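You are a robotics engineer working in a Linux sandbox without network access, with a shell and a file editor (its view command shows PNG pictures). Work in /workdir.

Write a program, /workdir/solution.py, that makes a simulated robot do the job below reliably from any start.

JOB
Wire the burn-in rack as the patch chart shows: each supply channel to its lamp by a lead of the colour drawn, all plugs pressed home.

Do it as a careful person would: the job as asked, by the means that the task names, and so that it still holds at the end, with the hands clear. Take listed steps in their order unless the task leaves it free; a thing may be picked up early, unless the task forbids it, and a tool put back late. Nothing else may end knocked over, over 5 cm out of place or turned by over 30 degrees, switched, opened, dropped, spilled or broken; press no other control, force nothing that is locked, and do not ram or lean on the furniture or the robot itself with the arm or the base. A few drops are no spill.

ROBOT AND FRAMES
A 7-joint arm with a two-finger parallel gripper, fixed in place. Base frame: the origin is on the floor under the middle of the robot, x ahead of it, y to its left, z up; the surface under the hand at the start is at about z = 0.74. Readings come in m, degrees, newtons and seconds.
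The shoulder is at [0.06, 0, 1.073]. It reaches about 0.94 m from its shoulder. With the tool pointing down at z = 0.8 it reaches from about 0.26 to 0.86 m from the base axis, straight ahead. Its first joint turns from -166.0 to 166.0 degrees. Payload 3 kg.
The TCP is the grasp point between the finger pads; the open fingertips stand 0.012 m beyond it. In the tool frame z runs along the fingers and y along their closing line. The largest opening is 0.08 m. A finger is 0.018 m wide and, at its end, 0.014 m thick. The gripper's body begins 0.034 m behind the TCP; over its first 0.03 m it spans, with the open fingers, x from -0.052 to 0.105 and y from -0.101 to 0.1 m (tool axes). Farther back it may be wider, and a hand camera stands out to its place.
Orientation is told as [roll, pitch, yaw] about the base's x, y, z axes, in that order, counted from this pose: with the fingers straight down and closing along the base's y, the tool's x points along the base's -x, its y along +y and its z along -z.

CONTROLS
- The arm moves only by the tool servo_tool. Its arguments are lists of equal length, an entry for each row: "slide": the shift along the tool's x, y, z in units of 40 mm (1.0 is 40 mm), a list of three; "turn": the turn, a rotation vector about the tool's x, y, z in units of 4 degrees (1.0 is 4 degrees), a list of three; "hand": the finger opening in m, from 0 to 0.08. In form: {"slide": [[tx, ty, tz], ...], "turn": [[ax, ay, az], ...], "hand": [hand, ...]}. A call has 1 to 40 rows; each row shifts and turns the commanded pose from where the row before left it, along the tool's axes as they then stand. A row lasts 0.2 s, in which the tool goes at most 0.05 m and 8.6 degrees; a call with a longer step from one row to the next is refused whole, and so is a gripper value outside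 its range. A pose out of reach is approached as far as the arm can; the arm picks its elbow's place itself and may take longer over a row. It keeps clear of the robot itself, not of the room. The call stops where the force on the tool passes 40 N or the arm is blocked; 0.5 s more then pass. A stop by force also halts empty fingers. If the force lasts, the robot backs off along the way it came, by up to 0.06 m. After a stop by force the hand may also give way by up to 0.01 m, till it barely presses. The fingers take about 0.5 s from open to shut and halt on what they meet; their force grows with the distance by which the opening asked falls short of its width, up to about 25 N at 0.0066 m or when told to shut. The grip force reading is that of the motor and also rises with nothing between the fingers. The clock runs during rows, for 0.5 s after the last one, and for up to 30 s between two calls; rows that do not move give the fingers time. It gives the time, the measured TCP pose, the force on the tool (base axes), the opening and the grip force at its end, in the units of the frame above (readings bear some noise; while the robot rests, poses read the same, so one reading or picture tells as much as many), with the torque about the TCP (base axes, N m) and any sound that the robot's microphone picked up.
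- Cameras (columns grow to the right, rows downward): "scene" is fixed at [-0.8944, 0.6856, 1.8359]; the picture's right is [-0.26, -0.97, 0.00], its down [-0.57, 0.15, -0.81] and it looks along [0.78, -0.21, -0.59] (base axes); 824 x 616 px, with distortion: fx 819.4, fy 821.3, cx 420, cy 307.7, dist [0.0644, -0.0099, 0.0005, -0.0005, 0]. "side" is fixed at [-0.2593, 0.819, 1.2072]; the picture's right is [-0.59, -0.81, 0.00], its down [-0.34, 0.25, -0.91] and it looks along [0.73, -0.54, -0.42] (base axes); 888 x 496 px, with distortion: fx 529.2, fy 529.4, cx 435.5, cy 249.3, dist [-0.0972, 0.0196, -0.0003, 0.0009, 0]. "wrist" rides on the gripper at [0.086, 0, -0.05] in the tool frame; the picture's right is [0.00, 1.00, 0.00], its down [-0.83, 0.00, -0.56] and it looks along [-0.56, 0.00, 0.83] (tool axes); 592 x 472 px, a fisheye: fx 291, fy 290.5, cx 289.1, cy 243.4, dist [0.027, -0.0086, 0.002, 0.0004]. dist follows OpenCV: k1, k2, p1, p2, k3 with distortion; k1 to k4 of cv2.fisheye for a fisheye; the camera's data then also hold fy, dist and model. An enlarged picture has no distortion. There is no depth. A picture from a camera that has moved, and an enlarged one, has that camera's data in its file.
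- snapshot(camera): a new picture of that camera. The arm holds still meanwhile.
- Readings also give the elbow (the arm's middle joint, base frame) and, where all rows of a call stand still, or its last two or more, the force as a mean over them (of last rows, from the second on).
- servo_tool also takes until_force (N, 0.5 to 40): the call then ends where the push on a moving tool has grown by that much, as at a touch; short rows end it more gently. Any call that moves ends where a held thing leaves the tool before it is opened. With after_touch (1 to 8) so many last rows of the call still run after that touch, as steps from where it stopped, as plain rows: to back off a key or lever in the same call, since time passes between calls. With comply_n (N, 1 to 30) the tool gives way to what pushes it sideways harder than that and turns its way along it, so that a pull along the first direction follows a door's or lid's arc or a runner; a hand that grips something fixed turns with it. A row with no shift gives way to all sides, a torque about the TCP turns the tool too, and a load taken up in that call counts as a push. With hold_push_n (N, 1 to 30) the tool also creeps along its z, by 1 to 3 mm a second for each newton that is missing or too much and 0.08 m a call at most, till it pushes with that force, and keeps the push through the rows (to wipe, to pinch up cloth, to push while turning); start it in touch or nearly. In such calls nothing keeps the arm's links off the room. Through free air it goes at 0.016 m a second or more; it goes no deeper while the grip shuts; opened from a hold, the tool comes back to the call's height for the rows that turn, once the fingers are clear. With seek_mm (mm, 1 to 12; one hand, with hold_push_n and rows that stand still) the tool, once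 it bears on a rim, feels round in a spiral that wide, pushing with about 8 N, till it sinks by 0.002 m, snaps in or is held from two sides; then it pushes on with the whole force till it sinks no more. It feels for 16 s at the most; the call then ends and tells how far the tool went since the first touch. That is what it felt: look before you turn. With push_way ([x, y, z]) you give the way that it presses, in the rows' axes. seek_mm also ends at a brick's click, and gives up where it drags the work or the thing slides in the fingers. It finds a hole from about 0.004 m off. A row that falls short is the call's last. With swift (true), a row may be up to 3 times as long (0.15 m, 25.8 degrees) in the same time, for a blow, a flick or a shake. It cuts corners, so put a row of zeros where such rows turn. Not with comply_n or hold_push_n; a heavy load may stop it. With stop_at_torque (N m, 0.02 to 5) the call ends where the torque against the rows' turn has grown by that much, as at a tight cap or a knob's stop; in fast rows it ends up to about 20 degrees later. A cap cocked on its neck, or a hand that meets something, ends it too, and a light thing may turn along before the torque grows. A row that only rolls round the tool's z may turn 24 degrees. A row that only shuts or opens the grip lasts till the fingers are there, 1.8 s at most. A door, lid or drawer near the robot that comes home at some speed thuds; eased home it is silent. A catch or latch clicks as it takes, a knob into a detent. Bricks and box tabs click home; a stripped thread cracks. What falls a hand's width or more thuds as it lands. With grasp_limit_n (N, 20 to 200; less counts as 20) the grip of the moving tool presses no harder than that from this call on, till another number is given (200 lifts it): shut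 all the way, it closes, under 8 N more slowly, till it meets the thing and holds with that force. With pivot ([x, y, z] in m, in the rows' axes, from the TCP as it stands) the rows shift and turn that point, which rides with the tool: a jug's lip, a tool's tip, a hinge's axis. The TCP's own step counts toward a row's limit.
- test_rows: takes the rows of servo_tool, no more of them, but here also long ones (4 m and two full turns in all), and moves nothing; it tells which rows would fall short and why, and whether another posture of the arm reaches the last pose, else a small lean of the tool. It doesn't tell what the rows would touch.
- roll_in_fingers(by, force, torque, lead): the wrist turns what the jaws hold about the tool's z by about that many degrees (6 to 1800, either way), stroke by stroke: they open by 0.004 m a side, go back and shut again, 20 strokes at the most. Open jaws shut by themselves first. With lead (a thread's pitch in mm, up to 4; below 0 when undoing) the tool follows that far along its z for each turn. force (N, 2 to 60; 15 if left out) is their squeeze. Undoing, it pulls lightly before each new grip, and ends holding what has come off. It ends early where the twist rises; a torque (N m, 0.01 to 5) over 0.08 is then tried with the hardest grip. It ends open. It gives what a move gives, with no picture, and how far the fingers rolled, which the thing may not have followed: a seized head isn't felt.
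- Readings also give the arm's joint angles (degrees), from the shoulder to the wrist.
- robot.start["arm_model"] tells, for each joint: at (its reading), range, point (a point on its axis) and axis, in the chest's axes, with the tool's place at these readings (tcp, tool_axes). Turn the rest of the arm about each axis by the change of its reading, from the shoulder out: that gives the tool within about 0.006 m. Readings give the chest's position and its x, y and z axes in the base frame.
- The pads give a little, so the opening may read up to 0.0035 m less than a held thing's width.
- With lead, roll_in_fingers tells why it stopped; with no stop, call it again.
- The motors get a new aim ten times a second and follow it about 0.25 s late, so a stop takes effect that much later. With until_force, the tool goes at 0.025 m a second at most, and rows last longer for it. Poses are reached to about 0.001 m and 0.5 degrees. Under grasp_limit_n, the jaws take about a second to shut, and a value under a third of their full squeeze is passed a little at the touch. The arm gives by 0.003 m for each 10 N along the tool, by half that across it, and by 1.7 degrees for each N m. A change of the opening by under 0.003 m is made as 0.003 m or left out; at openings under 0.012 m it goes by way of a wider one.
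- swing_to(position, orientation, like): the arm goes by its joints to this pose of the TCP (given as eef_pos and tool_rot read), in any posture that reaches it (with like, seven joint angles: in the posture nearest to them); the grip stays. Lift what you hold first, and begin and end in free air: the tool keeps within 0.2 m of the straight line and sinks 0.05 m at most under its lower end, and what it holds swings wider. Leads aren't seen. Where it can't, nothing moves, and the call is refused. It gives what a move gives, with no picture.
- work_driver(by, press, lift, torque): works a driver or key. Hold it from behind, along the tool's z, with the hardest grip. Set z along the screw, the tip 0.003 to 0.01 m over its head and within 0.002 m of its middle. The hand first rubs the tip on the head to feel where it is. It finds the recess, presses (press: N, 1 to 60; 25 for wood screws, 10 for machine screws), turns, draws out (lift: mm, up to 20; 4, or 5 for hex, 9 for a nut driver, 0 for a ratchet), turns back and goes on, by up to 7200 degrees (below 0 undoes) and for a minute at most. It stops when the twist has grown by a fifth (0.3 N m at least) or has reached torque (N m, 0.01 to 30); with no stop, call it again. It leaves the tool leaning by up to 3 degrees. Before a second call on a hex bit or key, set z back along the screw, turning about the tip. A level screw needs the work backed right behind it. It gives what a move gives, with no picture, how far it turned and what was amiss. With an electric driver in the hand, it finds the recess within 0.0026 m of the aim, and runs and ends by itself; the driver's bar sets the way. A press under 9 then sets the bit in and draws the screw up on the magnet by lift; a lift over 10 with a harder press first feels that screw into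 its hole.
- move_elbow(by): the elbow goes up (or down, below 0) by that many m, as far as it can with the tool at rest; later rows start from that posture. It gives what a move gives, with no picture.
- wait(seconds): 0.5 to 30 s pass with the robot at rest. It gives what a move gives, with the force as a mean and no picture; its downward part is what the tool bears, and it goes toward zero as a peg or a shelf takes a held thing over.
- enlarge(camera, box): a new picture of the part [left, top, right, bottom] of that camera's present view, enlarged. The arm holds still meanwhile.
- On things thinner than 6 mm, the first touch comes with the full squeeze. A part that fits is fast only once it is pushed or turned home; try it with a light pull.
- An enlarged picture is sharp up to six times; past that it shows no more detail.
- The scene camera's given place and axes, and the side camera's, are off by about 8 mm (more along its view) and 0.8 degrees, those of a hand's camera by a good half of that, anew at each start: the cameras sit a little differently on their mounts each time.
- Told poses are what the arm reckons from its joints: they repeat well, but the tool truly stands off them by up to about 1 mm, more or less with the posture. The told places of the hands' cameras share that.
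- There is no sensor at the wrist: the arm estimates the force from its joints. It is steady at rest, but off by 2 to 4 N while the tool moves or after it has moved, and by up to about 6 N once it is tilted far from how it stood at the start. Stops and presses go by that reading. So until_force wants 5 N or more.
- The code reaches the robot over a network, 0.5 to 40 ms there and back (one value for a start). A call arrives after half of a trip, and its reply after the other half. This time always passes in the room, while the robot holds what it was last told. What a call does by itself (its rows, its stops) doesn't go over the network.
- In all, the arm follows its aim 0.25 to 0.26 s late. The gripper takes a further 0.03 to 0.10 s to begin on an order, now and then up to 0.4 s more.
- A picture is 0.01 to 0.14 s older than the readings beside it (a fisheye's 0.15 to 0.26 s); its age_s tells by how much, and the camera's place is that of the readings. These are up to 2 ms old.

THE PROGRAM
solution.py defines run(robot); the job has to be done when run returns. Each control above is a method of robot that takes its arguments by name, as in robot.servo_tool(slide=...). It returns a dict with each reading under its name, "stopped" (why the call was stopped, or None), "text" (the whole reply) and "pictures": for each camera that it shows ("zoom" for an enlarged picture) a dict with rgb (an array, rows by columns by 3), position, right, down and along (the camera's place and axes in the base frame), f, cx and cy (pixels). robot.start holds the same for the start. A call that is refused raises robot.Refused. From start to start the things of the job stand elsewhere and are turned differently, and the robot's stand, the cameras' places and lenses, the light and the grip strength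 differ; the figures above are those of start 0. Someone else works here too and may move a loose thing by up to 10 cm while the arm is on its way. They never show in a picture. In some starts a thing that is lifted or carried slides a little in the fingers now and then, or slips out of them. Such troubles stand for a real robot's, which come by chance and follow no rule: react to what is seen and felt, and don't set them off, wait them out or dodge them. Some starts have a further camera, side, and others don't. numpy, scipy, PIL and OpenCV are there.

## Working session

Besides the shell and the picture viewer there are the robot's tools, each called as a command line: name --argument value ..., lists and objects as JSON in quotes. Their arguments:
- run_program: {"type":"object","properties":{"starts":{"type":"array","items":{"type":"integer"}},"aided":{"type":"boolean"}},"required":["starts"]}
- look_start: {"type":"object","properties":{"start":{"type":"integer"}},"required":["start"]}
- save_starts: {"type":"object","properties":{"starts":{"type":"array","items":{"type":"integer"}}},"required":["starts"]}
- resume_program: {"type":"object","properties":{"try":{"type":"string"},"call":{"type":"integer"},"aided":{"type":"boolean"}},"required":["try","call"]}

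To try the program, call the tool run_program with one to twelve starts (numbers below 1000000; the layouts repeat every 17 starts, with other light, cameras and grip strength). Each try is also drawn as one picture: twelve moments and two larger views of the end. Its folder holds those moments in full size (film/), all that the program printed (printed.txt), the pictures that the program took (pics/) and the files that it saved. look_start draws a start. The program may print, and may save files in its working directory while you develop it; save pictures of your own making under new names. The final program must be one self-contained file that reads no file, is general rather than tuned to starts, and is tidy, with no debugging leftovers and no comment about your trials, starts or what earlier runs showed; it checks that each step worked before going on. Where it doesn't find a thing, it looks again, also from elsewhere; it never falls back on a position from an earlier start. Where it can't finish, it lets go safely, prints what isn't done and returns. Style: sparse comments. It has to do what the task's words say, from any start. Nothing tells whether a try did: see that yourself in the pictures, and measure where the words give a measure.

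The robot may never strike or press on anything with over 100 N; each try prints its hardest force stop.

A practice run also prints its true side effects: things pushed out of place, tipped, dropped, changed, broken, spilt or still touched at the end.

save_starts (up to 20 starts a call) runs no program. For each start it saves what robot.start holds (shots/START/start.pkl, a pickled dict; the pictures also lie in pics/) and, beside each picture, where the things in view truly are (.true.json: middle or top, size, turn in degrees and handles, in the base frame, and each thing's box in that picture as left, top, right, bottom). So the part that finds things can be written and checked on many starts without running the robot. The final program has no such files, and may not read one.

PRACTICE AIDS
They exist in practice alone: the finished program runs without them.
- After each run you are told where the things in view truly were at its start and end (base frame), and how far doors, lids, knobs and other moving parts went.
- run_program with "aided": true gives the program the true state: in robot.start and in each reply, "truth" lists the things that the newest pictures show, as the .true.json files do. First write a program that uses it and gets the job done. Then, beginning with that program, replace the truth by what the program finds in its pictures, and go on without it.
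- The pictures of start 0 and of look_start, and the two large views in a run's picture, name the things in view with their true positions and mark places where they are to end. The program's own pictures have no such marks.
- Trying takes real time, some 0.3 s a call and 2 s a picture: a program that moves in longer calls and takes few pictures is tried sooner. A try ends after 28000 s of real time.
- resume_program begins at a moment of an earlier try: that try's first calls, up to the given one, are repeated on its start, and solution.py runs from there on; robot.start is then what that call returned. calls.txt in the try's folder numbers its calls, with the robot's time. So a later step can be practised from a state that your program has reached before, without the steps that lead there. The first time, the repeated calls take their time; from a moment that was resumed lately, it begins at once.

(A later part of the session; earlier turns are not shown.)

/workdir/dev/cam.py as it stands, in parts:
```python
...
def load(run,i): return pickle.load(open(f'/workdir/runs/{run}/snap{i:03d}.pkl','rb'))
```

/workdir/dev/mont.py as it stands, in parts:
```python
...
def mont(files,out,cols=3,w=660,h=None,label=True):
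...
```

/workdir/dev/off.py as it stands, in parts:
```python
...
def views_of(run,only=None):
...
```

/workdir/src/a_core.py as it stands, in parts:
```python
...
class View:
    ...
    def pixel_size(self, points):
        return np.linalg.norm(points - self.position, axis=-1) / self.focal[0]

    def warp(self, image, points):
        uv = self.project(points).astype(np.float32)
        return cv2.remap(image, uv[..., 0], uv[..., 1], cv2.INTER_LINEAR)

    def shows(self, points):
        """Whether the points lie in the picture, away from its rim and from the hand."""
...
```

```bash
cd /workdir; cat src/b_rack.py; cat dev/dbg_head.py dev/off.py dev/t_chart.py dev/e4.py dev/mont.py
```

```text
# The rack and its chart

def socket_spots(view):
    """Pixel centres of small dark round spots that could be sockets."""
    light = cv2.morphologyEx(view.grey, cv2.MORPH_CLOSE, np.ones((21, 21), np.uint8))
    dark = 1 - view.grey / np.maximum(light, 1)
    _, _, stats, centres = cv2.connectedComponentsWithStats(((dark > 0.33) & (light > 35)).astype(np.uint8))
    widths = SOCKET_WIDTH / view.pixel_size(view.on_level(centres, SOCKET_Z))
    spots = []
    for (x, y, w, h, area), width in zip(stats[1:], widths[1:]):
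        inside = min(x, y) >= 2 and x + w + 2 <= dark.shape[1] and y + h + 2 <= dark.shape[0]
        if inside and area >= 3 and area > 0.5 * w * h and 0.5 * width < max(w, h) < 1.5 * width + 1:
            weight = np.clip(dark[y - 2:y + h + 2, x - 2:x + w + 2] - 0.15, 0, None)
            rows, columns = np.mgrid[y - 2:y + h + 2, x - 2:x + w + 2]
            spots.append([np.average(columns, weights=weight), np.average(rows, weights=weight)])
    return np.array(spots).reshape(-1, 2)


def socket_row(view):
    """The middle and yaw of the row of sockets in a view, or None."""
    spots = socket_spots(view)
    if len(spots) < 8:
        return None
    places = view.on_level(spots, SOCKET_Z)[:, :2]
    best, found = 7.0, None
    for (a, b), (i, j) in itertools.product(itertools.permutations(places, 2), ((3, 8), (3, 7), (4, 8), (4, 7))):
        left = (a - b) / (SOCKET_Y[i] - SOCKET_Y[j])
        middle = a - SOCKET_Y[i] * left
        if abs(np.linalg.norm(left) - 1) < 0.1 and (middle - view.position[:2]) @ [left[1], -left[0]] > 0:
            miss = np.linalg.norm((middle + SOCKET_Y[:, None] * left)[:, None] - places, axis=2).min(axis=1)
            score = np.exp(-(miss / 7) ** 2).sum()
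            if score > best:
                best, found = score, (np.array([*middle, 0.0]), bearing(left) - 90.0)
    return found


def middle_of_leads(arm):
    places = []
    for name, picture in arm.robot.start["pictures"].items():
        view = arm.view_of(picture, on_hand=name == "wrist")
        rows, columns = np.nonzero(np.maximum(view.tint["red"], view.tint["yellow"]) > 0.8)
        if len(rows):
            found = view.on_level(np.column_stack([columns, rows]), CABLE_RADIUS)
            places.append(found[np.linalg.norm(found[:, :2], axis=1) < 900])
    cells = np.unique(np.round(np.vstack(places or [np.empty((0, 3))]) / 10), axis=0) * 10
    return np.median(cells, axis=0) * [1, 1, 0] if len(cells) > 30 else arm.position * [1, 1, 0]


def find_rack(arm):
    """Look about from over the leads until the sockets show, and take up the rack's frame."""
    middle = middle_of_leads(arm)
    middle *= min(1.0, 560 / np.linalg.norm(middle))
    for turn, height in ((0, 220), (0, 170), (25, 220), (-25, 220), (50, 260), (-50, 260)):
        place = attitude(turn / 2) @ middle + height * UP
        arm.go(place, hand_axes(bearing(middle) + turn, 15), opening=80, rest=3)
        found = socket_row(arm.look())
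        if found:
            arm.set_frame(*found)
            return
    raise Stuck("the rack's sockets were not found")


SURVEY = [((-130, 0, 170), (0, 0, 0)), ((-120, 190, 130), (30, 15, 0)), ((-120, 220, 130), (-30, 15, 0)),
          ((-150, 0, 170), (0, 50, 0)), ((-120, -220, 130), (30, 15, 0)), ((-120, -190, 130), (-30, 15, 0)),
          ((-130, 0, 180), (0, 15, 25)), ((-130, 0, 180), (0, 15, -25)), ((-100, 0, 100), (0, 8, 0))]


def survey_rack(arm):
    """Fit the rack's place and the hand camera's mounting to the sockets seen from many sides."""
    views = []
    for place, angles in SURVEY:
        arm.go(place, hand_axes(*angles), rest=3)
        views.append(arm.look())
    spots = [socket_spots(view) for view in views]

    def sockets(guess):
        return SOCKETS @ attitude(guess[9]).T + guess[6:9]

    def residuals(guess, matches):
        errors = guess[10:].reshape(-1, 3)
        misses = [(remounted(view, guess[:6] + np.r_[error, 0, 0, 0]).project(sockets(guess)[which]) - uv) / 0.25
                  for view, error, (which, uv) in zip(views, errors, matches)]
        return np.concatenate([np.vstack(misses).ravel(), guess[:3] / 5, guess[3:6] / 0.5, guess[10:] / 0.25])

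    guess = np.zeros(10 + 3 * len(views))
    for gate in (14.0, 5.0, 1.5):
        matches = []
        for view, uv in zip(views, spots):
            view, uv = remounted(view, guess[:6]), np.vstack([uv, [-1e3, -1e3]])
            miss = np.linalg.norm(view.project(sockets(guess))[:, None] - uv, axis=2)
            size = view.pixel_size(sockets(guess))
            which = np.flatnonzero((miss.min(axis=1) * size < gate) & (size < 1.4))
            matches.append((which, uv[miss.argmin(axis=1)[which]]))
        guess = least_squares(residuals, guess, loss="soft_l1", args=(matches,), max_nfev=40).x
    sightings = np.bincount(np.concatenate([which for which, _ in matches]), minlength=12)
    dbg("survey", np.round(guess[:10], 2), sightings, np.abs(guess[10:]).max())  #DBG
    if sightings.sum() < 36 or sightings.min() < 1:
        return None
    arm.camera_error = arm.camera_error + guess[:6]
    arm.set_frame(guess[6:9], guess[9])
    turn = attitude(guess[9])
    views = [remounted(view, guess[:6]) for view in views]
    return [View(view.picture, (view.position - guess[6:9]) @ turn, turn.T @ view.axes) for view in views]


def glyph(patch):
    """The printed sign in the middle of a patch, scaled to a unit vector; None if there is none."""
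    dark = np.clip(1 - patch / max(np.percentile(patch, 80), 1), 0, 1)
    _, labels, stats, _ = cv2.connectedComponentsWithStats((dark > max(0.2, dark.max() / 2)).astype(np.uint8))
    rim = np.concatenate([labels[0], labels[-1], labels[:, 0], labels[:, -1]])
    areas = np.where(np.isin(np.arange(len(stats)), [0, *rim]), 0, stats[:, 4])
    if areas.max() < 0.01 * patch.size:
        return None
    x, y, w, h = stats[areas.argmax(), :4]
    shape = cv2.GaussianBlur(cv2.resize(dark[y:y + h, x:x + w], (20, 24), interpolation=cv2.INTER_AREA), (0, 0), 1.0)
    shape = shape.ravel() - shape.mean()
    return shape / np.linalg.norm(shape)


def socket_labels(views):
    """The sign printed over each socket, from the view that shows it best."""
    up, left = np.mgrid[31:5:-0.4, 14:-14:-0.4]
    labels = []
    for socket in SOCKETS:
        grid = socket + np.stack([0 * up, left, up], axis=-1)
        ranked = sorted(views, key=lambda v: (not v.shows(grid).all(), v.pixel_size(socket) ** 2 / -v.position[0]))
        signs = (glyph(view.warp(view.grey, grid)) for view in ranked[:4])
        labels.append(next((sign for sign in signs if sign is not None), None))
    return labels


def chart_bars(view):
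    """The chart's rows from the top, as (colour, left end, right end) in pixels of the inverted view."""
    bars = []
    for colour in COLOURS:
        count, labels, stats, centres = cv2.connectedComponentsWithStats((view.tint[colour] > 0.7).astype(np.uint8))
        behind = view.on_level(centres, RACK_TOP)[:, 0] > 70
        for i in range(1, count):
            w, h, area = stats[i, 2:]
            if behind[i] and w > 0.04 * labels.shape[1] and w > 3 * h and area > 0.3 * w * h:
                rows, columns = np.nonzero(labels == i)
                line = np.polyfit(columns, rows, 1)
                bars.append((colour, *(np.array([u, np.polyval(line, u)]) for u in (columns.max(), columns.min()))))
    rows = []
    for (colour, a, b), (other, c, d) in itertools.permutations(bars, 2):
        off_line = max(abs(np.interp(p[0], [d[0], a[0]], [d[1], a[1]]) - p[1]) for p in (b, c))
        if colour == other and b[0] > c[0] and off_line < 0.008 * (a[0] - d[0]):
            rows.append((colour, a, d))
    return sorted(rows, key=lambda row: -row[1][1])


def match_signs(signs, labels, sockets):
    """Which socket each sign names; None if that isn't clear."""
    if any(sign is None for sign in signs + [labels[s] for s in sockets]):
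        return None
    likeness = np.array(signs) @ np.array([labels[s] for s in sockets]).T
    rows, columns = linear_sum_assignment(-likeness)
    dbg("signs", np.round(likeness[rows, columns], 2), np.round(np.sort(likeness, axis=1)[:, -2], 2))  #DBG
    clear = likeness[rows, columns].min() > 0.6 and (likeness.argmax(axis=1) == columns).sum() >= len(sockets) - 1
    return [sockets[c] for c in columns] if clear else None


def chart_rows(view, labels):
    """The chart as (channel socket, lamp socket, colour) rows, or None."""
    bars = chart_bars(view)
    if len(bars) != len(CHANNELS):
        return None
    corners = np.float32([[side, row] for row in range(len(bars)) for side in (0, 1)])
    to_picture, _ = cv2.findHomography(corners, np.float32([end for _, *ends in bars for end in ends]))
    down, across = np.mgrid[-0.42:0.42:0.014, 0.025:0.2:0.003]
    named = []
    for sockets, columns in ((CHANNELS, -across[:, ::-1]), (LAMPS, 1 + across)):
        signs = []
        for row in range(len(bars)):
            uv = cv2.perspectiveTransform(np.stack([columns, down + row], axis=-1), to_picture)
            signs.append(glyph(sample(view.grey, uv)))
        named.append(match_signs(signs, labels, sockets))
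    return list(zip(*named, (colour for colour, _, _ in bars))) if all(named) else None


def read_chart(arm, labels):
    sheet = np.array([[x, y, z] for x, z in ((95, 40), (230, 260)) for y in (-190, 190)], float)
    for place, tilt in (((-110, 0, 290), 42), ((-70, 0, 330), 35), ((-140, 40, 270), 48), ((-90, -40, 350), 35)):
        arm.go(place, hand_axes(0, tilt), rest=3)
        rows = chart_rows(arm.look_closely(arm.look(), sheet, 5), labels)
        if rows:
            return rows
    return None


import pickle as _pk, time as _time
np.set_printoptions(precision=2, suppress=True, linewidth=220)
_LOG = open('log.txt', 'w'); _META = []; _T0 = _time.time()
def dbg(*a): print(*a, file=_LOG, flush=True)
class Spy:
    def __init__(s, robot): s._r = robot; s.n = 0; s.start = robot.start; s.Refused = robot.Refused; s.truth = None
    def __getattr__(s, name):
        f = getattr(s._r, name)
        def call(**kw):
            rep = f(**kw); s.n += 1
            if rep.get('truth'): s.truth = rep['truth']
            for p in rep.get('pictures', {}).values(): p['call'] = s.n; p['truth'] = rep.get('truth')
            return rep
        return call
_view_of, _follow = Arm.view_of, Arm.follow
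def _v(self, picture, *a, **k):
    v = _view_of(self, picture, *a, **k)
    if 'call' in picture:
        _META.append(dict(pic={k: x for k, x in picture.items() if k != 'rgb'}, position=v.position, axes=v.axes, tool=(self.position, self.axes), frame=(self.origin, self.turn), err=self.camera_error, gap=self.gap))
        _pk.dump(_META, open('meta.pkl', 'wb'))
    return v
def _f(self, poses, *a, **k):
    ok = _follow(self, poses, *a, **k); r = self.reply
    dbg('  #%d t=%.0f/%.0f' % (self.robot.n, r['time_s'], _time.time() - _T0), 'to', np.round(poses[-1][0], 1), 'err', np.round(self.position - poses[-1][0], 1), 'yaw %.0f' % self.yaw, 'F', np.round(self.force, 0), 'gap %.1f' % self.gap, self.heard, '' if ok else 'FAILED %s' % r['stopped'])
    return ok
Arm.view_of, Arm.follow = _v, _f
import sys,glob,pickle,os
import numpy as np,cv2
sys.path.insert(0,'/workdir/dev')
from mont import mont
np.set_printoptions(precision=2,suppress=True,linewidth=220)
def dbg(*a): print(*a)
for f in sorted(glob.glob('/workdir/src/*.py')): exec(compile(open(f).read(),f,'exec'))
def views_of(run,only=None):
    out={}
    F=sorted([f for f in glob.glob(f"/workdir/runs/{run}/pics/*.png") if not os.path.basename(f).startswith('000_')],key=lambda f:int(os.path.basename(f).split('_')[0]))
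    M=pickle.load(open(f'/workdir/runs/{run}/meta.pkl','rb'))
    if len(F)!=len(M): print('pictures',len(F),'meta',len(M))
    for m,f in zip(M,F):
        p=dict(m['pic'])
        if only and not only(p['call']): continue
        p['rgb']=cv2.imread(f)[:,:,::-1].copy()
        v=View(p,m['position'],m['axes']); v.meta=m; v.tool_axes=m['tool'][1]; v.tcp=m['tool'][0]; out[p['call']]=v
    return out
def truth_of(v):
    o,T=v.meta['frame']
    return [(x['name'].split()[0],(np.array(x['centre'])*1000-o)@T,x['yaw']+90-bearing(T[:,0]),x['tilt']) for x in v.picture['truth'] or [] if 'plug' in x['name']]
from off import *
import off
def survey_views(V):
    W=list(V.values()); o,T=W[-1].meta['frame']; err=W[-1].meta['err']; out=[]
    for v in W[1:10]:
        o0,T0=v.meta['frame']; v=remounted(v,err); out.append(View(v.picture,(o0+T0@v.position-o)@T,T.T@T0@v.axes))
    return out
if __name__=='__main__':
  P=[]; g0=off.glyph
  def g(p):
    r=g0(p); P.append(cv2.cvtColor(np.clip(p*(1 if r is not None else .5),0,255).astype(np.uint8),cv2.COLOR_GRAY2BGR)); return r
  off.glyph=g
  for run in sys.argv[1:]:
    V=views_of(run,lambda c:c<24); L=socket_labels(survey_views(V)); print([l is None for l in L])
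    z=[v for v in V.values() if not v.fisheye][0]; print(chart_rows(z,L))
  mont(P[:96],'../view/a.png',16,100,100)
def run(robot):
    arm = Arm(Spy(robot))
    find_rack(arm)
    views = survey_rack(arm)
    dbg('frame', arm.origin, bearing(arm.turn[:,0]))
    labels = socket_labels(views)
    rows = read_chart(arm, labels)
    print([(SOCKET_NAMES[a], SOCKET_NAMES[b], c) for a, b, c in rows or []], arm.origin)
    for y in (220, 0, -220):
        arm.go((-155, y, 270), hand_axes(0, -15), rest=3); arm.look()
import sys,cv2,numpy as np
def mont(files,out,cols=3,w=660,h=None,label=True):
    ims=[]
    for f in files:
        im=cv2.imread(f) if isinstance(f,str) else f
        hh=h or int(w*0.8)
        s=min(w/im.shape[1],hh/im.shape[0])
        r=cv2.resize(im,None,fx=s,fy=s,interpolation=cv2.INTER_AREA if s<1 else cv2.INTER_CUBIC)
        c=np.zeros((hh,w,3),np.uint8); c[:min(hh,r.shape[0]),:min(w,r.shape[1])]=r[:hh,:w]
        if label and isinstance(f,str): cv2.putText(c,f.split('/')[-1],(4,16),0,0.5,(0,255,0),1)
        ims.append(c)
    while len(ims)%cols: ims.append(np.zeros_like(ims[0]))
    cv2.imwrite(out,np.vstack([np.hstack(ims[i:i+cols]) for i in range(0,len(ims),cols)]))
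if __name__=='__main__':
    mont(sys.argv[4:],sys.argv[1],int(sys.argv[2]),int(sys.argv[3]))
```

```bash
cd /workdir; python - <<'E'
import re
s=open('src/b_rack.py').read()
s=s.replace("np.mgrid[31:5:-0.4, 14:-14:-0.4]","np.mgrid[36:10:-0.4, 14:-14:-0.4]")
open('src/b_rack.py','w').write(s)
E
cd dev; python t_chart.py 006_start1 006_start10 006_start14
```

```text
[False, False, False, False, False, False, False, False, False, False, False, False]
signs [0.99 0.99 0.95 0.99 0.91 0.98] [0.36 0.54 0.58 0.13 0.69 0.68]
signs [0.97 0.96 0.97 0.94 0.99 0.9 ] [ 0.62 -0.08  0.7   0.63  0.64  0.65]
[(3, 1, 'red'), (4, 0, 'blue'), (5, 9, 'yellow'), (6, 2, 'yellow'), (7, 11, 'red'), (8, 10, 'blue')]
[False, False, False, False, False, False, False, False, False, False, False, False]
signs [0.98 0.95 0.98 0.95 0.98 0.99] [0.31 0.5  0.56 0.11 0.74 0.72]
signs [0.96 0.99 0.97 0.98 0.99 0.94] [0.62 0.   0.7  0.58 0.66 0.61]
[(3, 1, 'red'), (4, 0, 'blue'), (5, 9, 'yellow'), (6, 2, 'yellow'), (7, 11, 'red'), (8, 10, 'blue')]
[False, False, False, False, False, False, False, False, False, False, False, False]
signs [0.99 0.97 0.97 0.96 0.98 0.98] [0.36 0.55 0.55 0.14 0.72 0.76]
signs [0.97 0.98 0.88 0.92 0.99 0.97] [0.59 0.09 0.69 0.64 0.75 0.65]
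[(3, 1, 'red'), (4, 0, 'blue'), (5, 9, 'yellow'), (6, 2, 'yellow'), (7, 11, 'red'), (8, 10, 'blue')]
```

View /workdir/view/a.png

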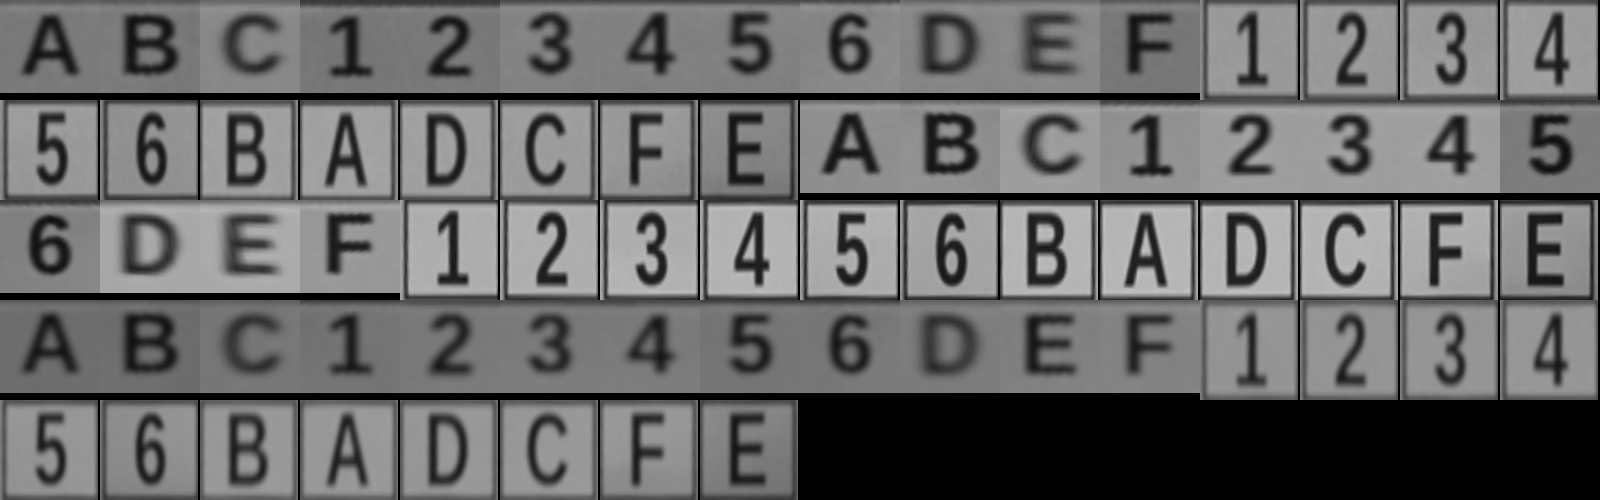

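```bash
cd /workdir/dev; cat > t_over.py <<'E'
from off import *
ims=[]
for run in sys.argv[1:]:
    V=views_of(run,lambda c:c>=30)
    print(list(V))
    X,Y=np.mgrid[30:-350:-0.6,500:-500:-0.6]
    G=np.stack([X,Y,0*X+5],-1)
    acc=np.zeros(X.shape+(3,)); best=np.full(X.shape,1e9)
    for v in V.values():
        if not v.fisheye: continue
        im=v.warp(v.rgb,G); s=np.where(v.shows(G),v.pixel_size(G),1e9)
        m=s<best; acc[m]=im[m]; best[m]=s[m]
    ims.append(acc[:,:,::-1].astype(np.uint8))
cv2.imwrite('../view/a.png',np.vstack(ims))
E
python t_over.py 006_start1 006_start10; python mont.py ../view/b.png 3 592 $(ls ../runs/006_start14/pics/*.png | tail -3)
```

```text
[31, 32, 34, 36, 38]
[31, 32, 34, 36, 38]
```

View /workdir/view/a.png

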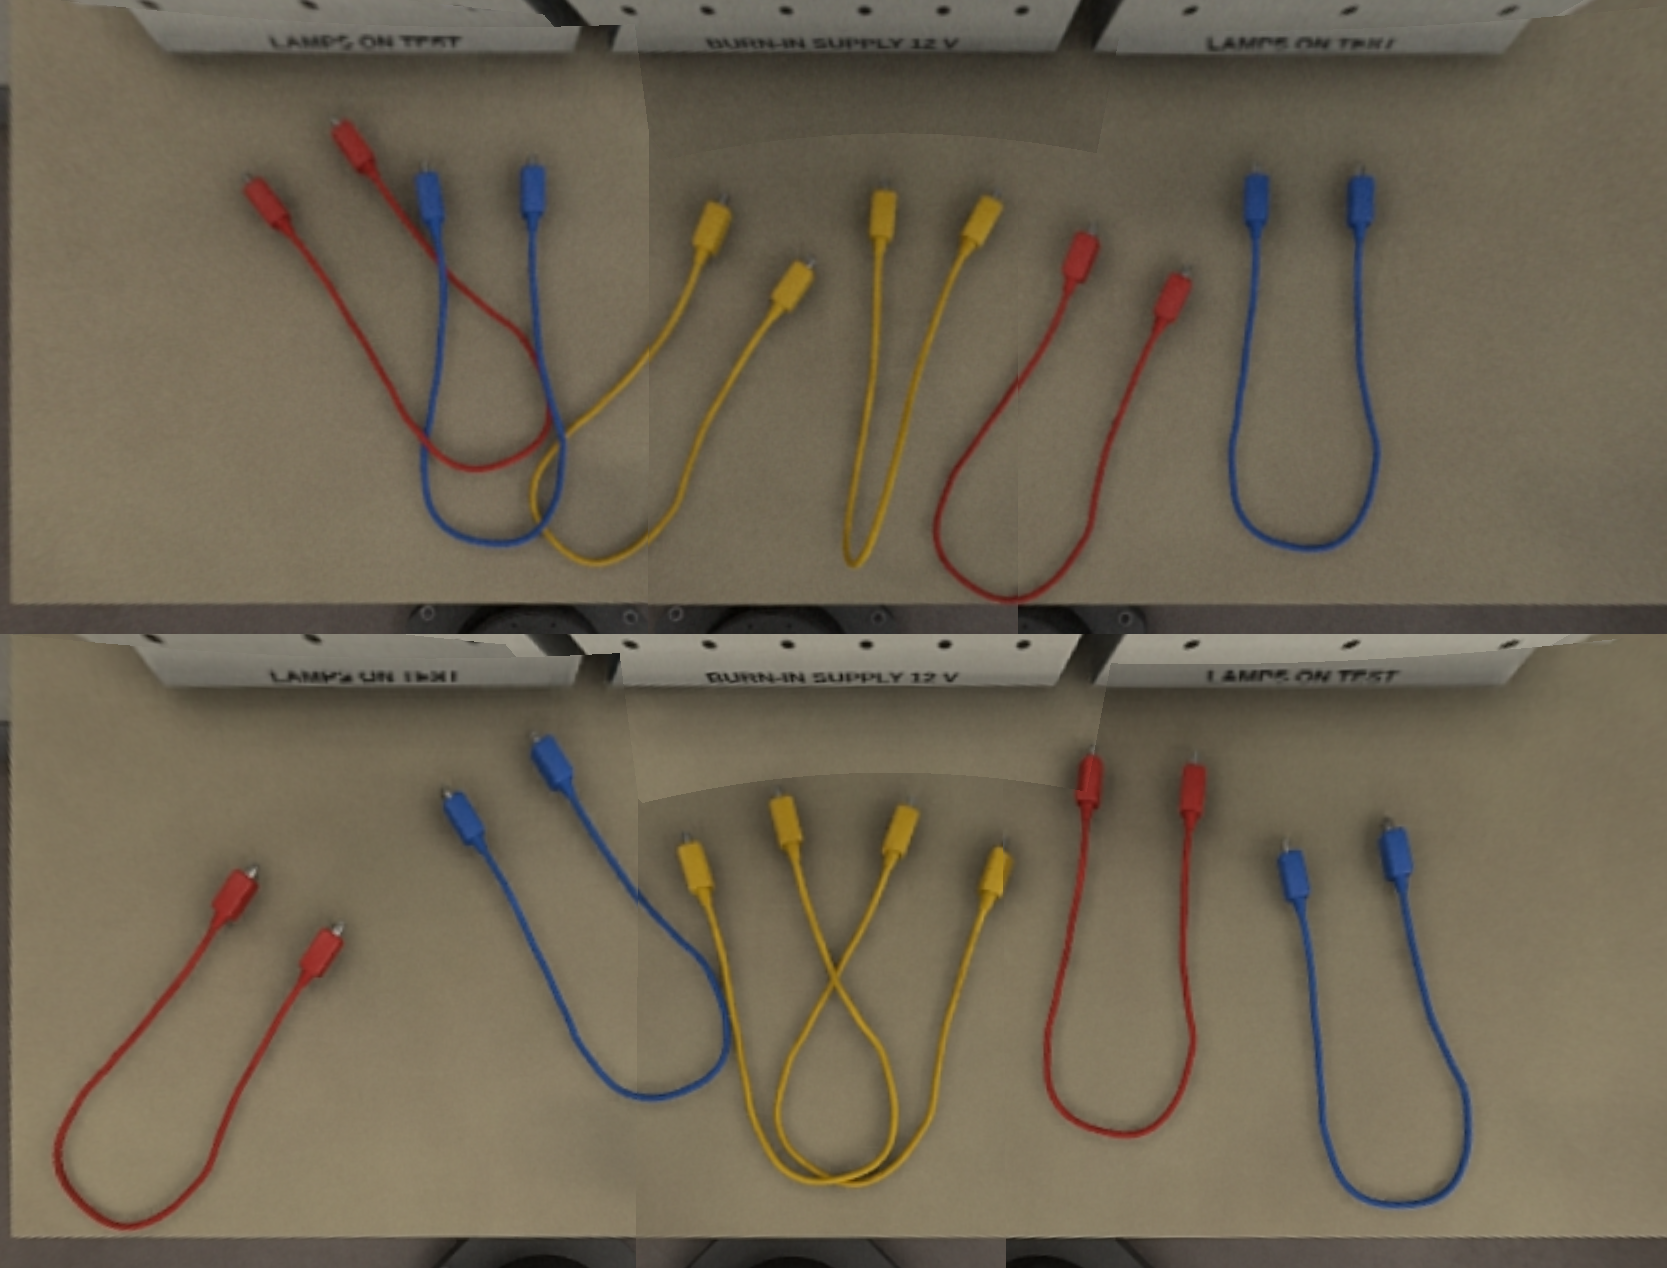

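View /workdir/view/b.png

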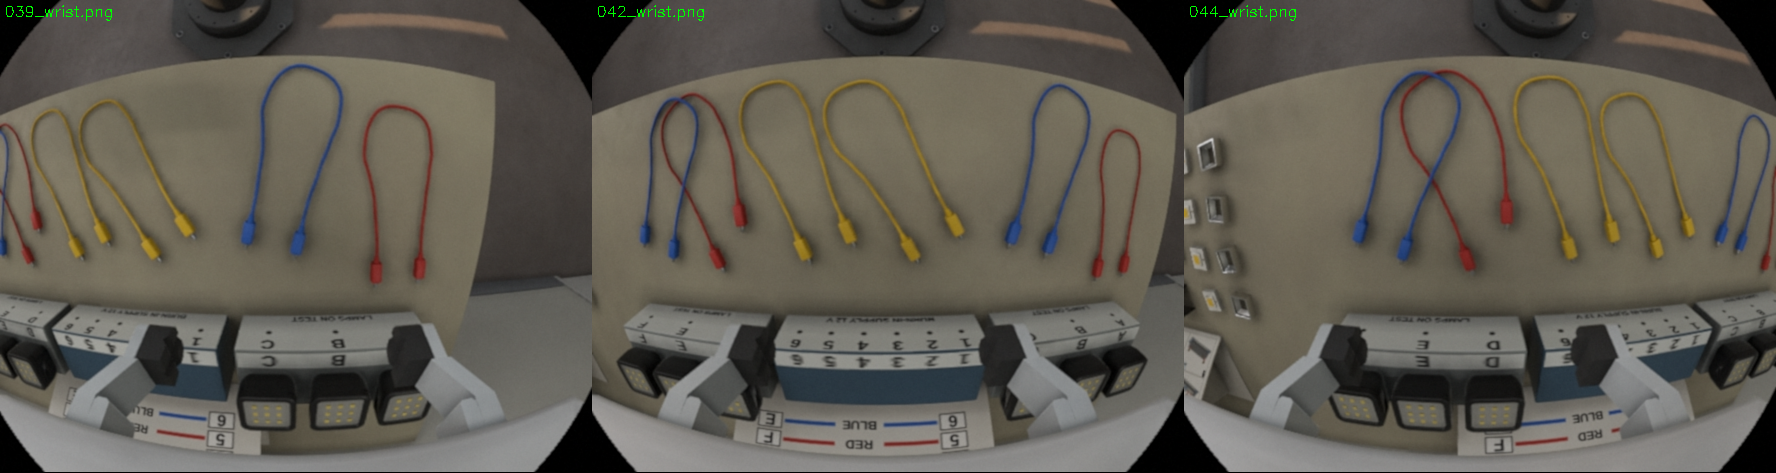

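```bash
cd /workdir; ls shots/0 shots/0/pics; python - <<'E'
import json,glob
d=json.load(open(glob.glob('shots/0/**/*scene*.true.json',recursive=True)[0]))
print(type(d)); 
for x in (d if isinstance(d,list) else d[list(d)[0]]): print(x)
E
ls runs/004_start0 runs/004_start0/film runs/004_start0/pics | head -80
```

```text
shots/0:
pics
start.pkl

shots/0/pics:
000_scene.json
000_scene.png
000_scene.true.json
000_side.json
000_side.png
000_side.true.json
000_wrist.json
000_wrist.png
000_wrist.true.json
<class 'dict'>
runs/004_start0:
calls.txt
film
film.png
log.txt
pics
printed.txt
snap000.pkl
snap001.pkl
snap002.pkl
snap003.pkl
snap004.pkl
snap005.pkl
snap006.pkl
snap007.pkl
snap008.pkl
snap009.pkl
snap010.pkl
snap011.pkl
snap012.pkl
snap013.pkl
snap014.pkl
snap015.pkl
snap016.pkl
snap017.pkl
snap018.pkl
snap019.pkl
snap020.pkl
snap021.pkl
snap022.pkl
snap023.pkl
snap024.pkl
snap025.pkl
snap026.pkl
snap027.pkl
snap028.pkl
snap029.pkl
snap030.pkl
snap031.pkl
snap032.pkl
snap033.pkl
snap034.pkl
snap035.pkl
snap036.pkl
snap037.pkl
snap038.pkl
snap039.pkl
snap040.pkl
snap041.pkl
snap042.pkl
snap043.pkl
snap044.pkl
solution.py

runs/004_start0/film:
00_0s.png
01_7s.png
02_23s.png
03_28s.png
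04_35s.png
05_45s.png
06_51s.png
07_61s.png
08_69s.png
09_74s.png
10_85s.png
11_86s.png

runs/004_start0/pics:
000_scene.json
000_scene.png
000_side.json
000_side.png
000_wrist.json
000_wrist.png
002_wrist.json
002_wrist.png
004_wrist.json
004_wrist.png
007_wrist.jsonTraceback (most recent call last):
  File "<stdin>", line 4, in <module>
TypeError: 'float' object is not iterable
```

```bash
cd /workdir; python - <<'E'
import json,glob
d=json.load(open('shots/0/pics/000_scene.true.json'))
print(d.keys())
for k,v in d.items():
    if isinstance(v,list) and v and isinstance(v[0],dict):
        for x in v: print({a:b for a,b in x.items() if a!='box'})
E
cd dev; python - <<'E'
from mont import *
import glob
F=sorted(glob.glob('../runs/004_start0/film/*.png')); im=cv2.imread(F[0]); print(im.shape)
mont([F[3],F[5],F[6],F[7]],'../view/a.png',2,824,616)
E
```

```text
dict_keys(['time_s', 'things'])
{'name': 'red patch lead', 'centre': [0.155, 0.42, 0.745], 'corners': [[0.11, 0.359, 0.743], [0.166, 0.338, 0.747], [0.201, 0.512, 0.747], [0.145, 0.532, 0.747]], 'top_z': 0.747}
{'name': 'red plug', 'centre': [0.148, 0.552, 0.747], 'size': [0.014, 0.014, 0.046], 'yaw': -9.0, 'tilt': 90, 'foot_top_z': [0.74, 0.754]}
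{'name': 'red plug', 'centre': [0.205, 0.532, 0.747], 'size': [0.014, 0.014, 0.046], 'yaw': -9.0, 'tilt': 90, 'foot_top_z': [0.74, 0.754]}
{'name': 'blue patch lead', 'centre': [0.214, 0.389, 0.743], 'corners': [[0.178, 0.317, 0.742], [0.31, 0.438, 0.747], [0.268, 0.482, 0.747], [0.14, 0.363, 0.742]], 'top_z': 0.747}
{'name': 'blue plug', 'centre': [0.282, 0.497, 0.747], 'size': [0.014, 0.014, 0.046], 'yaw': -44.0, 'tilt': 90, 'foot_top_z': [0.74, 0.754]}
{'name': 'blue plug', 'centre': [0.325, 0.453, 0.747], 'size': [0.014, 0.014, 0.046], 'yaw': -46.0, 'tilt': 90, 'foot_top_z': [0.74, 0.754]}
{'name': 'yellow patch lead', 'centre': [0.349, 0.291, 0.744], 'corners': [[0.285, 0.247, 0.742], [0.334, 0.211, 0.742], [0.427, 0.363, 0.747], [0.375, 0.397, 0.747]], 'top_z': 0.747}
{'name': 'yellow plug', 'centre': [0.386, 0.415, 0.747], 'size': [0.014, 0.014, 0.046], 'yaw': -31.0, 'tilt': 90, 'foot_top_z': [0.74, 0.754]}
{'name': 'yellow plug', 'centre': [0.438, 0.381, 0.747], 'size': [0.014, 0.014, 0.046], 'yaw': -30.0, 'tilt': 90, 'foot_top_z': [0.74, 0.754]}
{'name': 'yellow patch lead', 'centre': [0.412, 0.244, 0.744], 'corners': [[0.369, 0.175, 0.744], [0.511, 0.283, 0.747], [0.475, 0.331, 0.747], [0.336, 0.225, 0.746]], 'top_z': 0.747}
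{'name': 'yellow plug', 'centre': [0.491, 0.344, 0.747], 'size': [0.014, 0.014, 0.046], 'yaw': -50.0, 'tilt': 90, 'foot_top_z': [0.74, 0.754]}
{'name': 'yellow plug', 'centre': [0.528, 0.295, 0.747], 'size': [0.014, 0.014, 0.046], 'yaw': -54.0, 'tilt': 90, 'foot_top_z': [0.74, 0.754]}
{'name': 'red patch lead', 'centre': [0.5, 0.126, 0.744], 'corners': [[0.466, 0.051, 0.747], [0.588, 0.178, 0.747], [0.553, 0.223, 0.747], [0.429, 0.098, 0.742]], 'top_z': 0.748}
{'name': 'red plug', 'centre': [0.567, 0.238, 0.747], 'size': [0.014, 0.014, 0.046], 'yaw': -44.0, 'tilt': 90, 'foot_top_z': [0.74, 0.754]}
{'name': 'red plug', 'centre': [0.603, 0.193, 0.747], 'size': [0.014, 0.014, 0.046], 'yaw': -46.0, 'tilt': 90, 'foot_top_z': [0.74, 0.754]}
{'name': 'blue patch lead', 'centre': [0.598, 0.093, 0.744], 'corners': [[0.538, 0.038, 0.742], [0.706, 0.102, 0.747], [0.683, 0.16, 0.747], [0.52, 0.095, 0.745]], 'top_z': 0.747}
(400, 640, 3)
```

View /workdir/view/a.png

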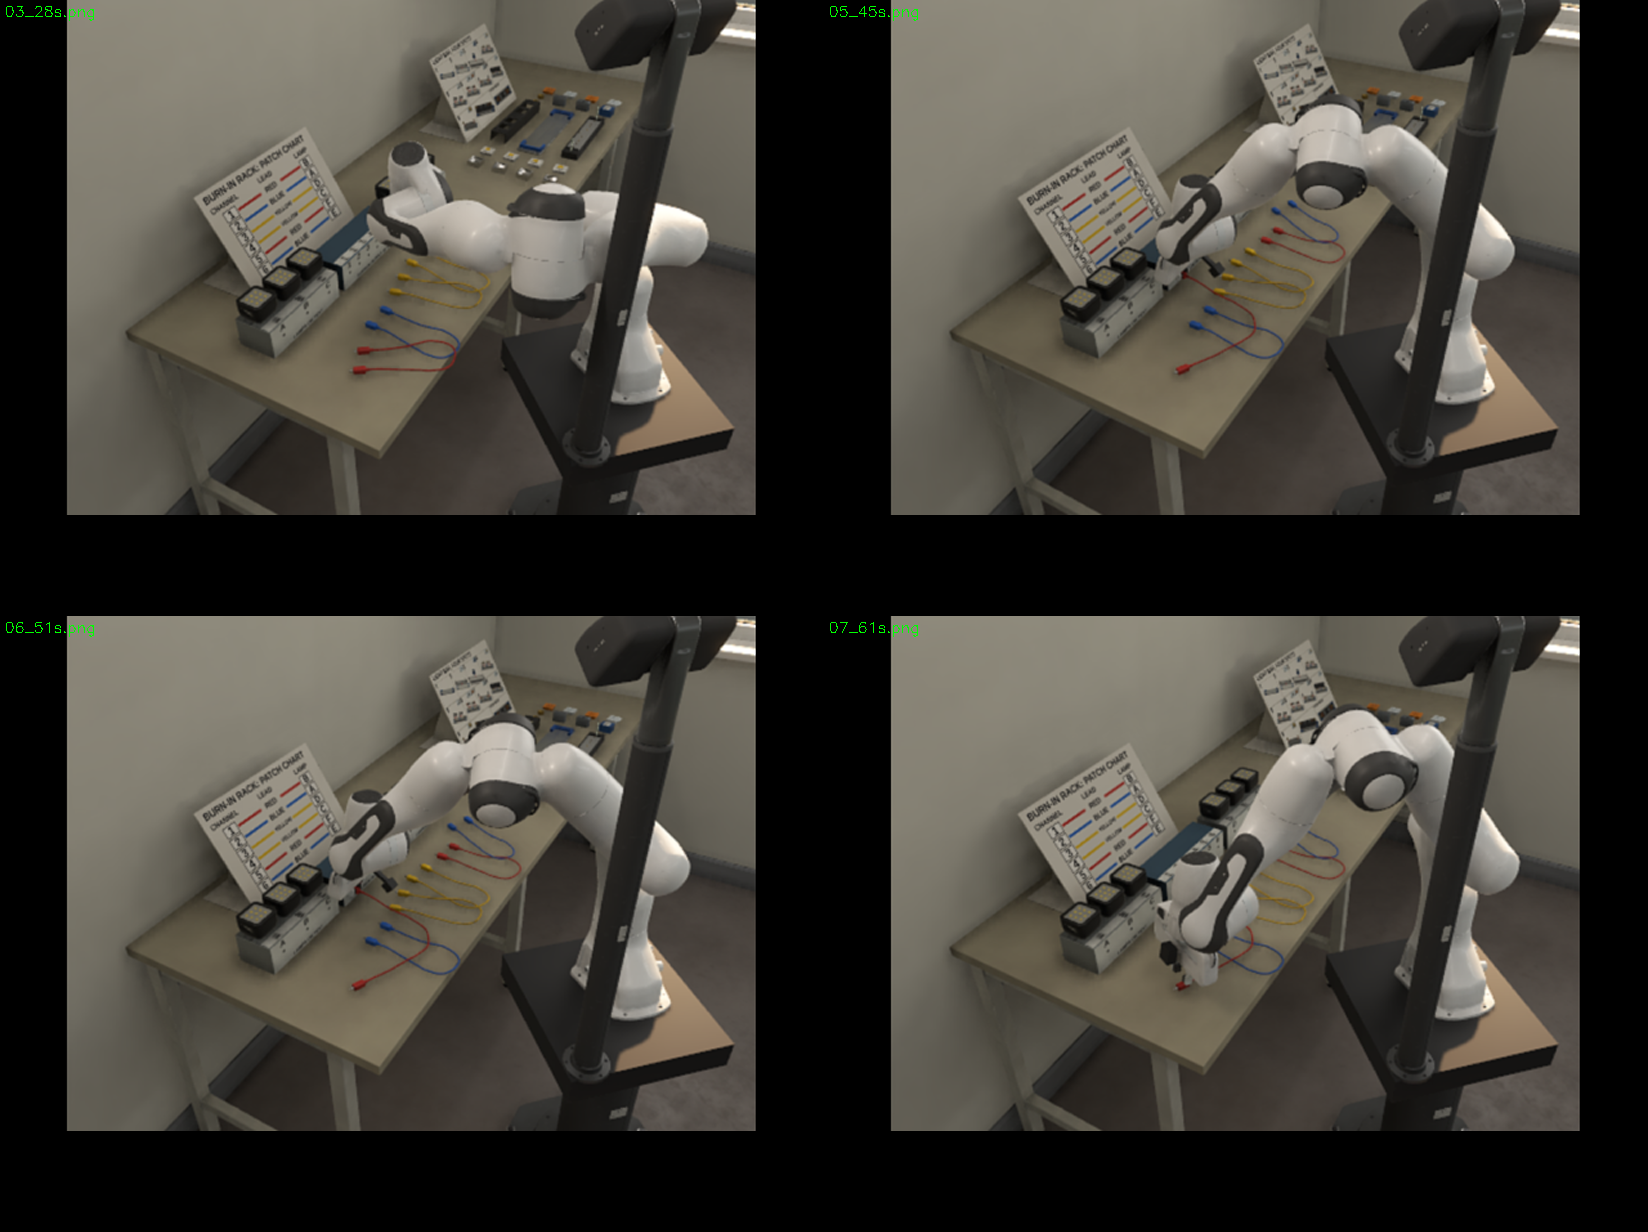

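```bash
cd /workdir/dev; cat cam.py | head -60; python - <<'E'
from mont import *
import glob
F=sorted(glob.glob('../runs/004_start0/pics/*zoom.png')); print([f.split('/')[-1] for f in F])
mont(F[-12:],'../view/a.png',4,450,400)
E
```

```text
import numpy as np, cv2, pickle
np.set_printoptions(precision=4,suppress=True,linewidth=200)
def K(p): return np.array([[p['f'],0,p['cx']],[0,p.get('fy',p['f']),p['cy']],[0,0,1.]])
def axes(p):
    M=np.array([p['right'],p['down'],p['along']]).T
    u,s,vt=np.linalg.svd(M); return u@vt
def rays(p,uv):
    uv=np.array(uv,float).reshape(-1,1,2)
    if p.get('model')=='fisheye': n=cv2.fisheye.undistortPoints(uv,K(p),np.array(p['dist'],float))
    else: n=cv2.undistortPoints(uv,K(p),np.array(p.get('dist',[0]*5),float))
    d=np.c_[n.reshape(-1,2),np.ones(len(uv))]@axes(p).T
    return d/np.linalg.norm(d,axis=1)[:,None]
def proj(p,P):
    c=(np.array(P,float).reshape(-1,3)-p['position'])@axes(p)
    if p.get('model')=='fisheye':
        r=np.hypot(c[:,0],c[:,1])+1e-12; th=np.arctan2(r,c[:,2]); k=p['dist']
        td=th*(1+k[0]*th**2+k[1]*th**4+k[2]*th**6+k[3]*th**8)
        return np.c_[p['f']*td*c[:,0]/r+p['cx'],p['fy']*td*c[:,1]/r+p['cy']]
    return cv2.projectPoints(c,np.zeros(3),np.zeros(3),K(p),np.array(p.get('dist',[0]*5),float))[0].reshape(-1,2)
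def tri(obs):
    A=np.zeros((3,3));b=np.zeros(3)
    for p,uv in obs:
        d=rays(p,uv)[0];M=np.eye(3)-np.outer(d,d);A+=M;b+=M@p['position']
    P=np.linalg.solve(A,b)
    return P,[float(np.round(np.linalg.norm(proj(p,P)[0]-uv),1)) for p,uv in obs]
def load(run,i): return pickle.load(open(f'/workdir/runs/{run}/snap{i:03d}.pkl','rb'))
['030_zoom.png', '033_zoom.png', '034_zoom.png', '036_zoom.png', '038_zoom.png', '039_zoom.png', '043_zoom.png', '045_zoom.png', '046_zoom.png', '058_zoom.png', '059_zoom.png', '062_zoom.png', '066_zoom.png', '073_zoom.png', '075_zoom.png', '076_zoom.png', '078_zoom.png', '080_zoom.png', '081_zoom.png', '085_zoom.png', '087_zoom.png', '088_zoom.png', '100_zoom.png', '101_zoom.png', '104_zoom.png', '108_zoom.png']
```

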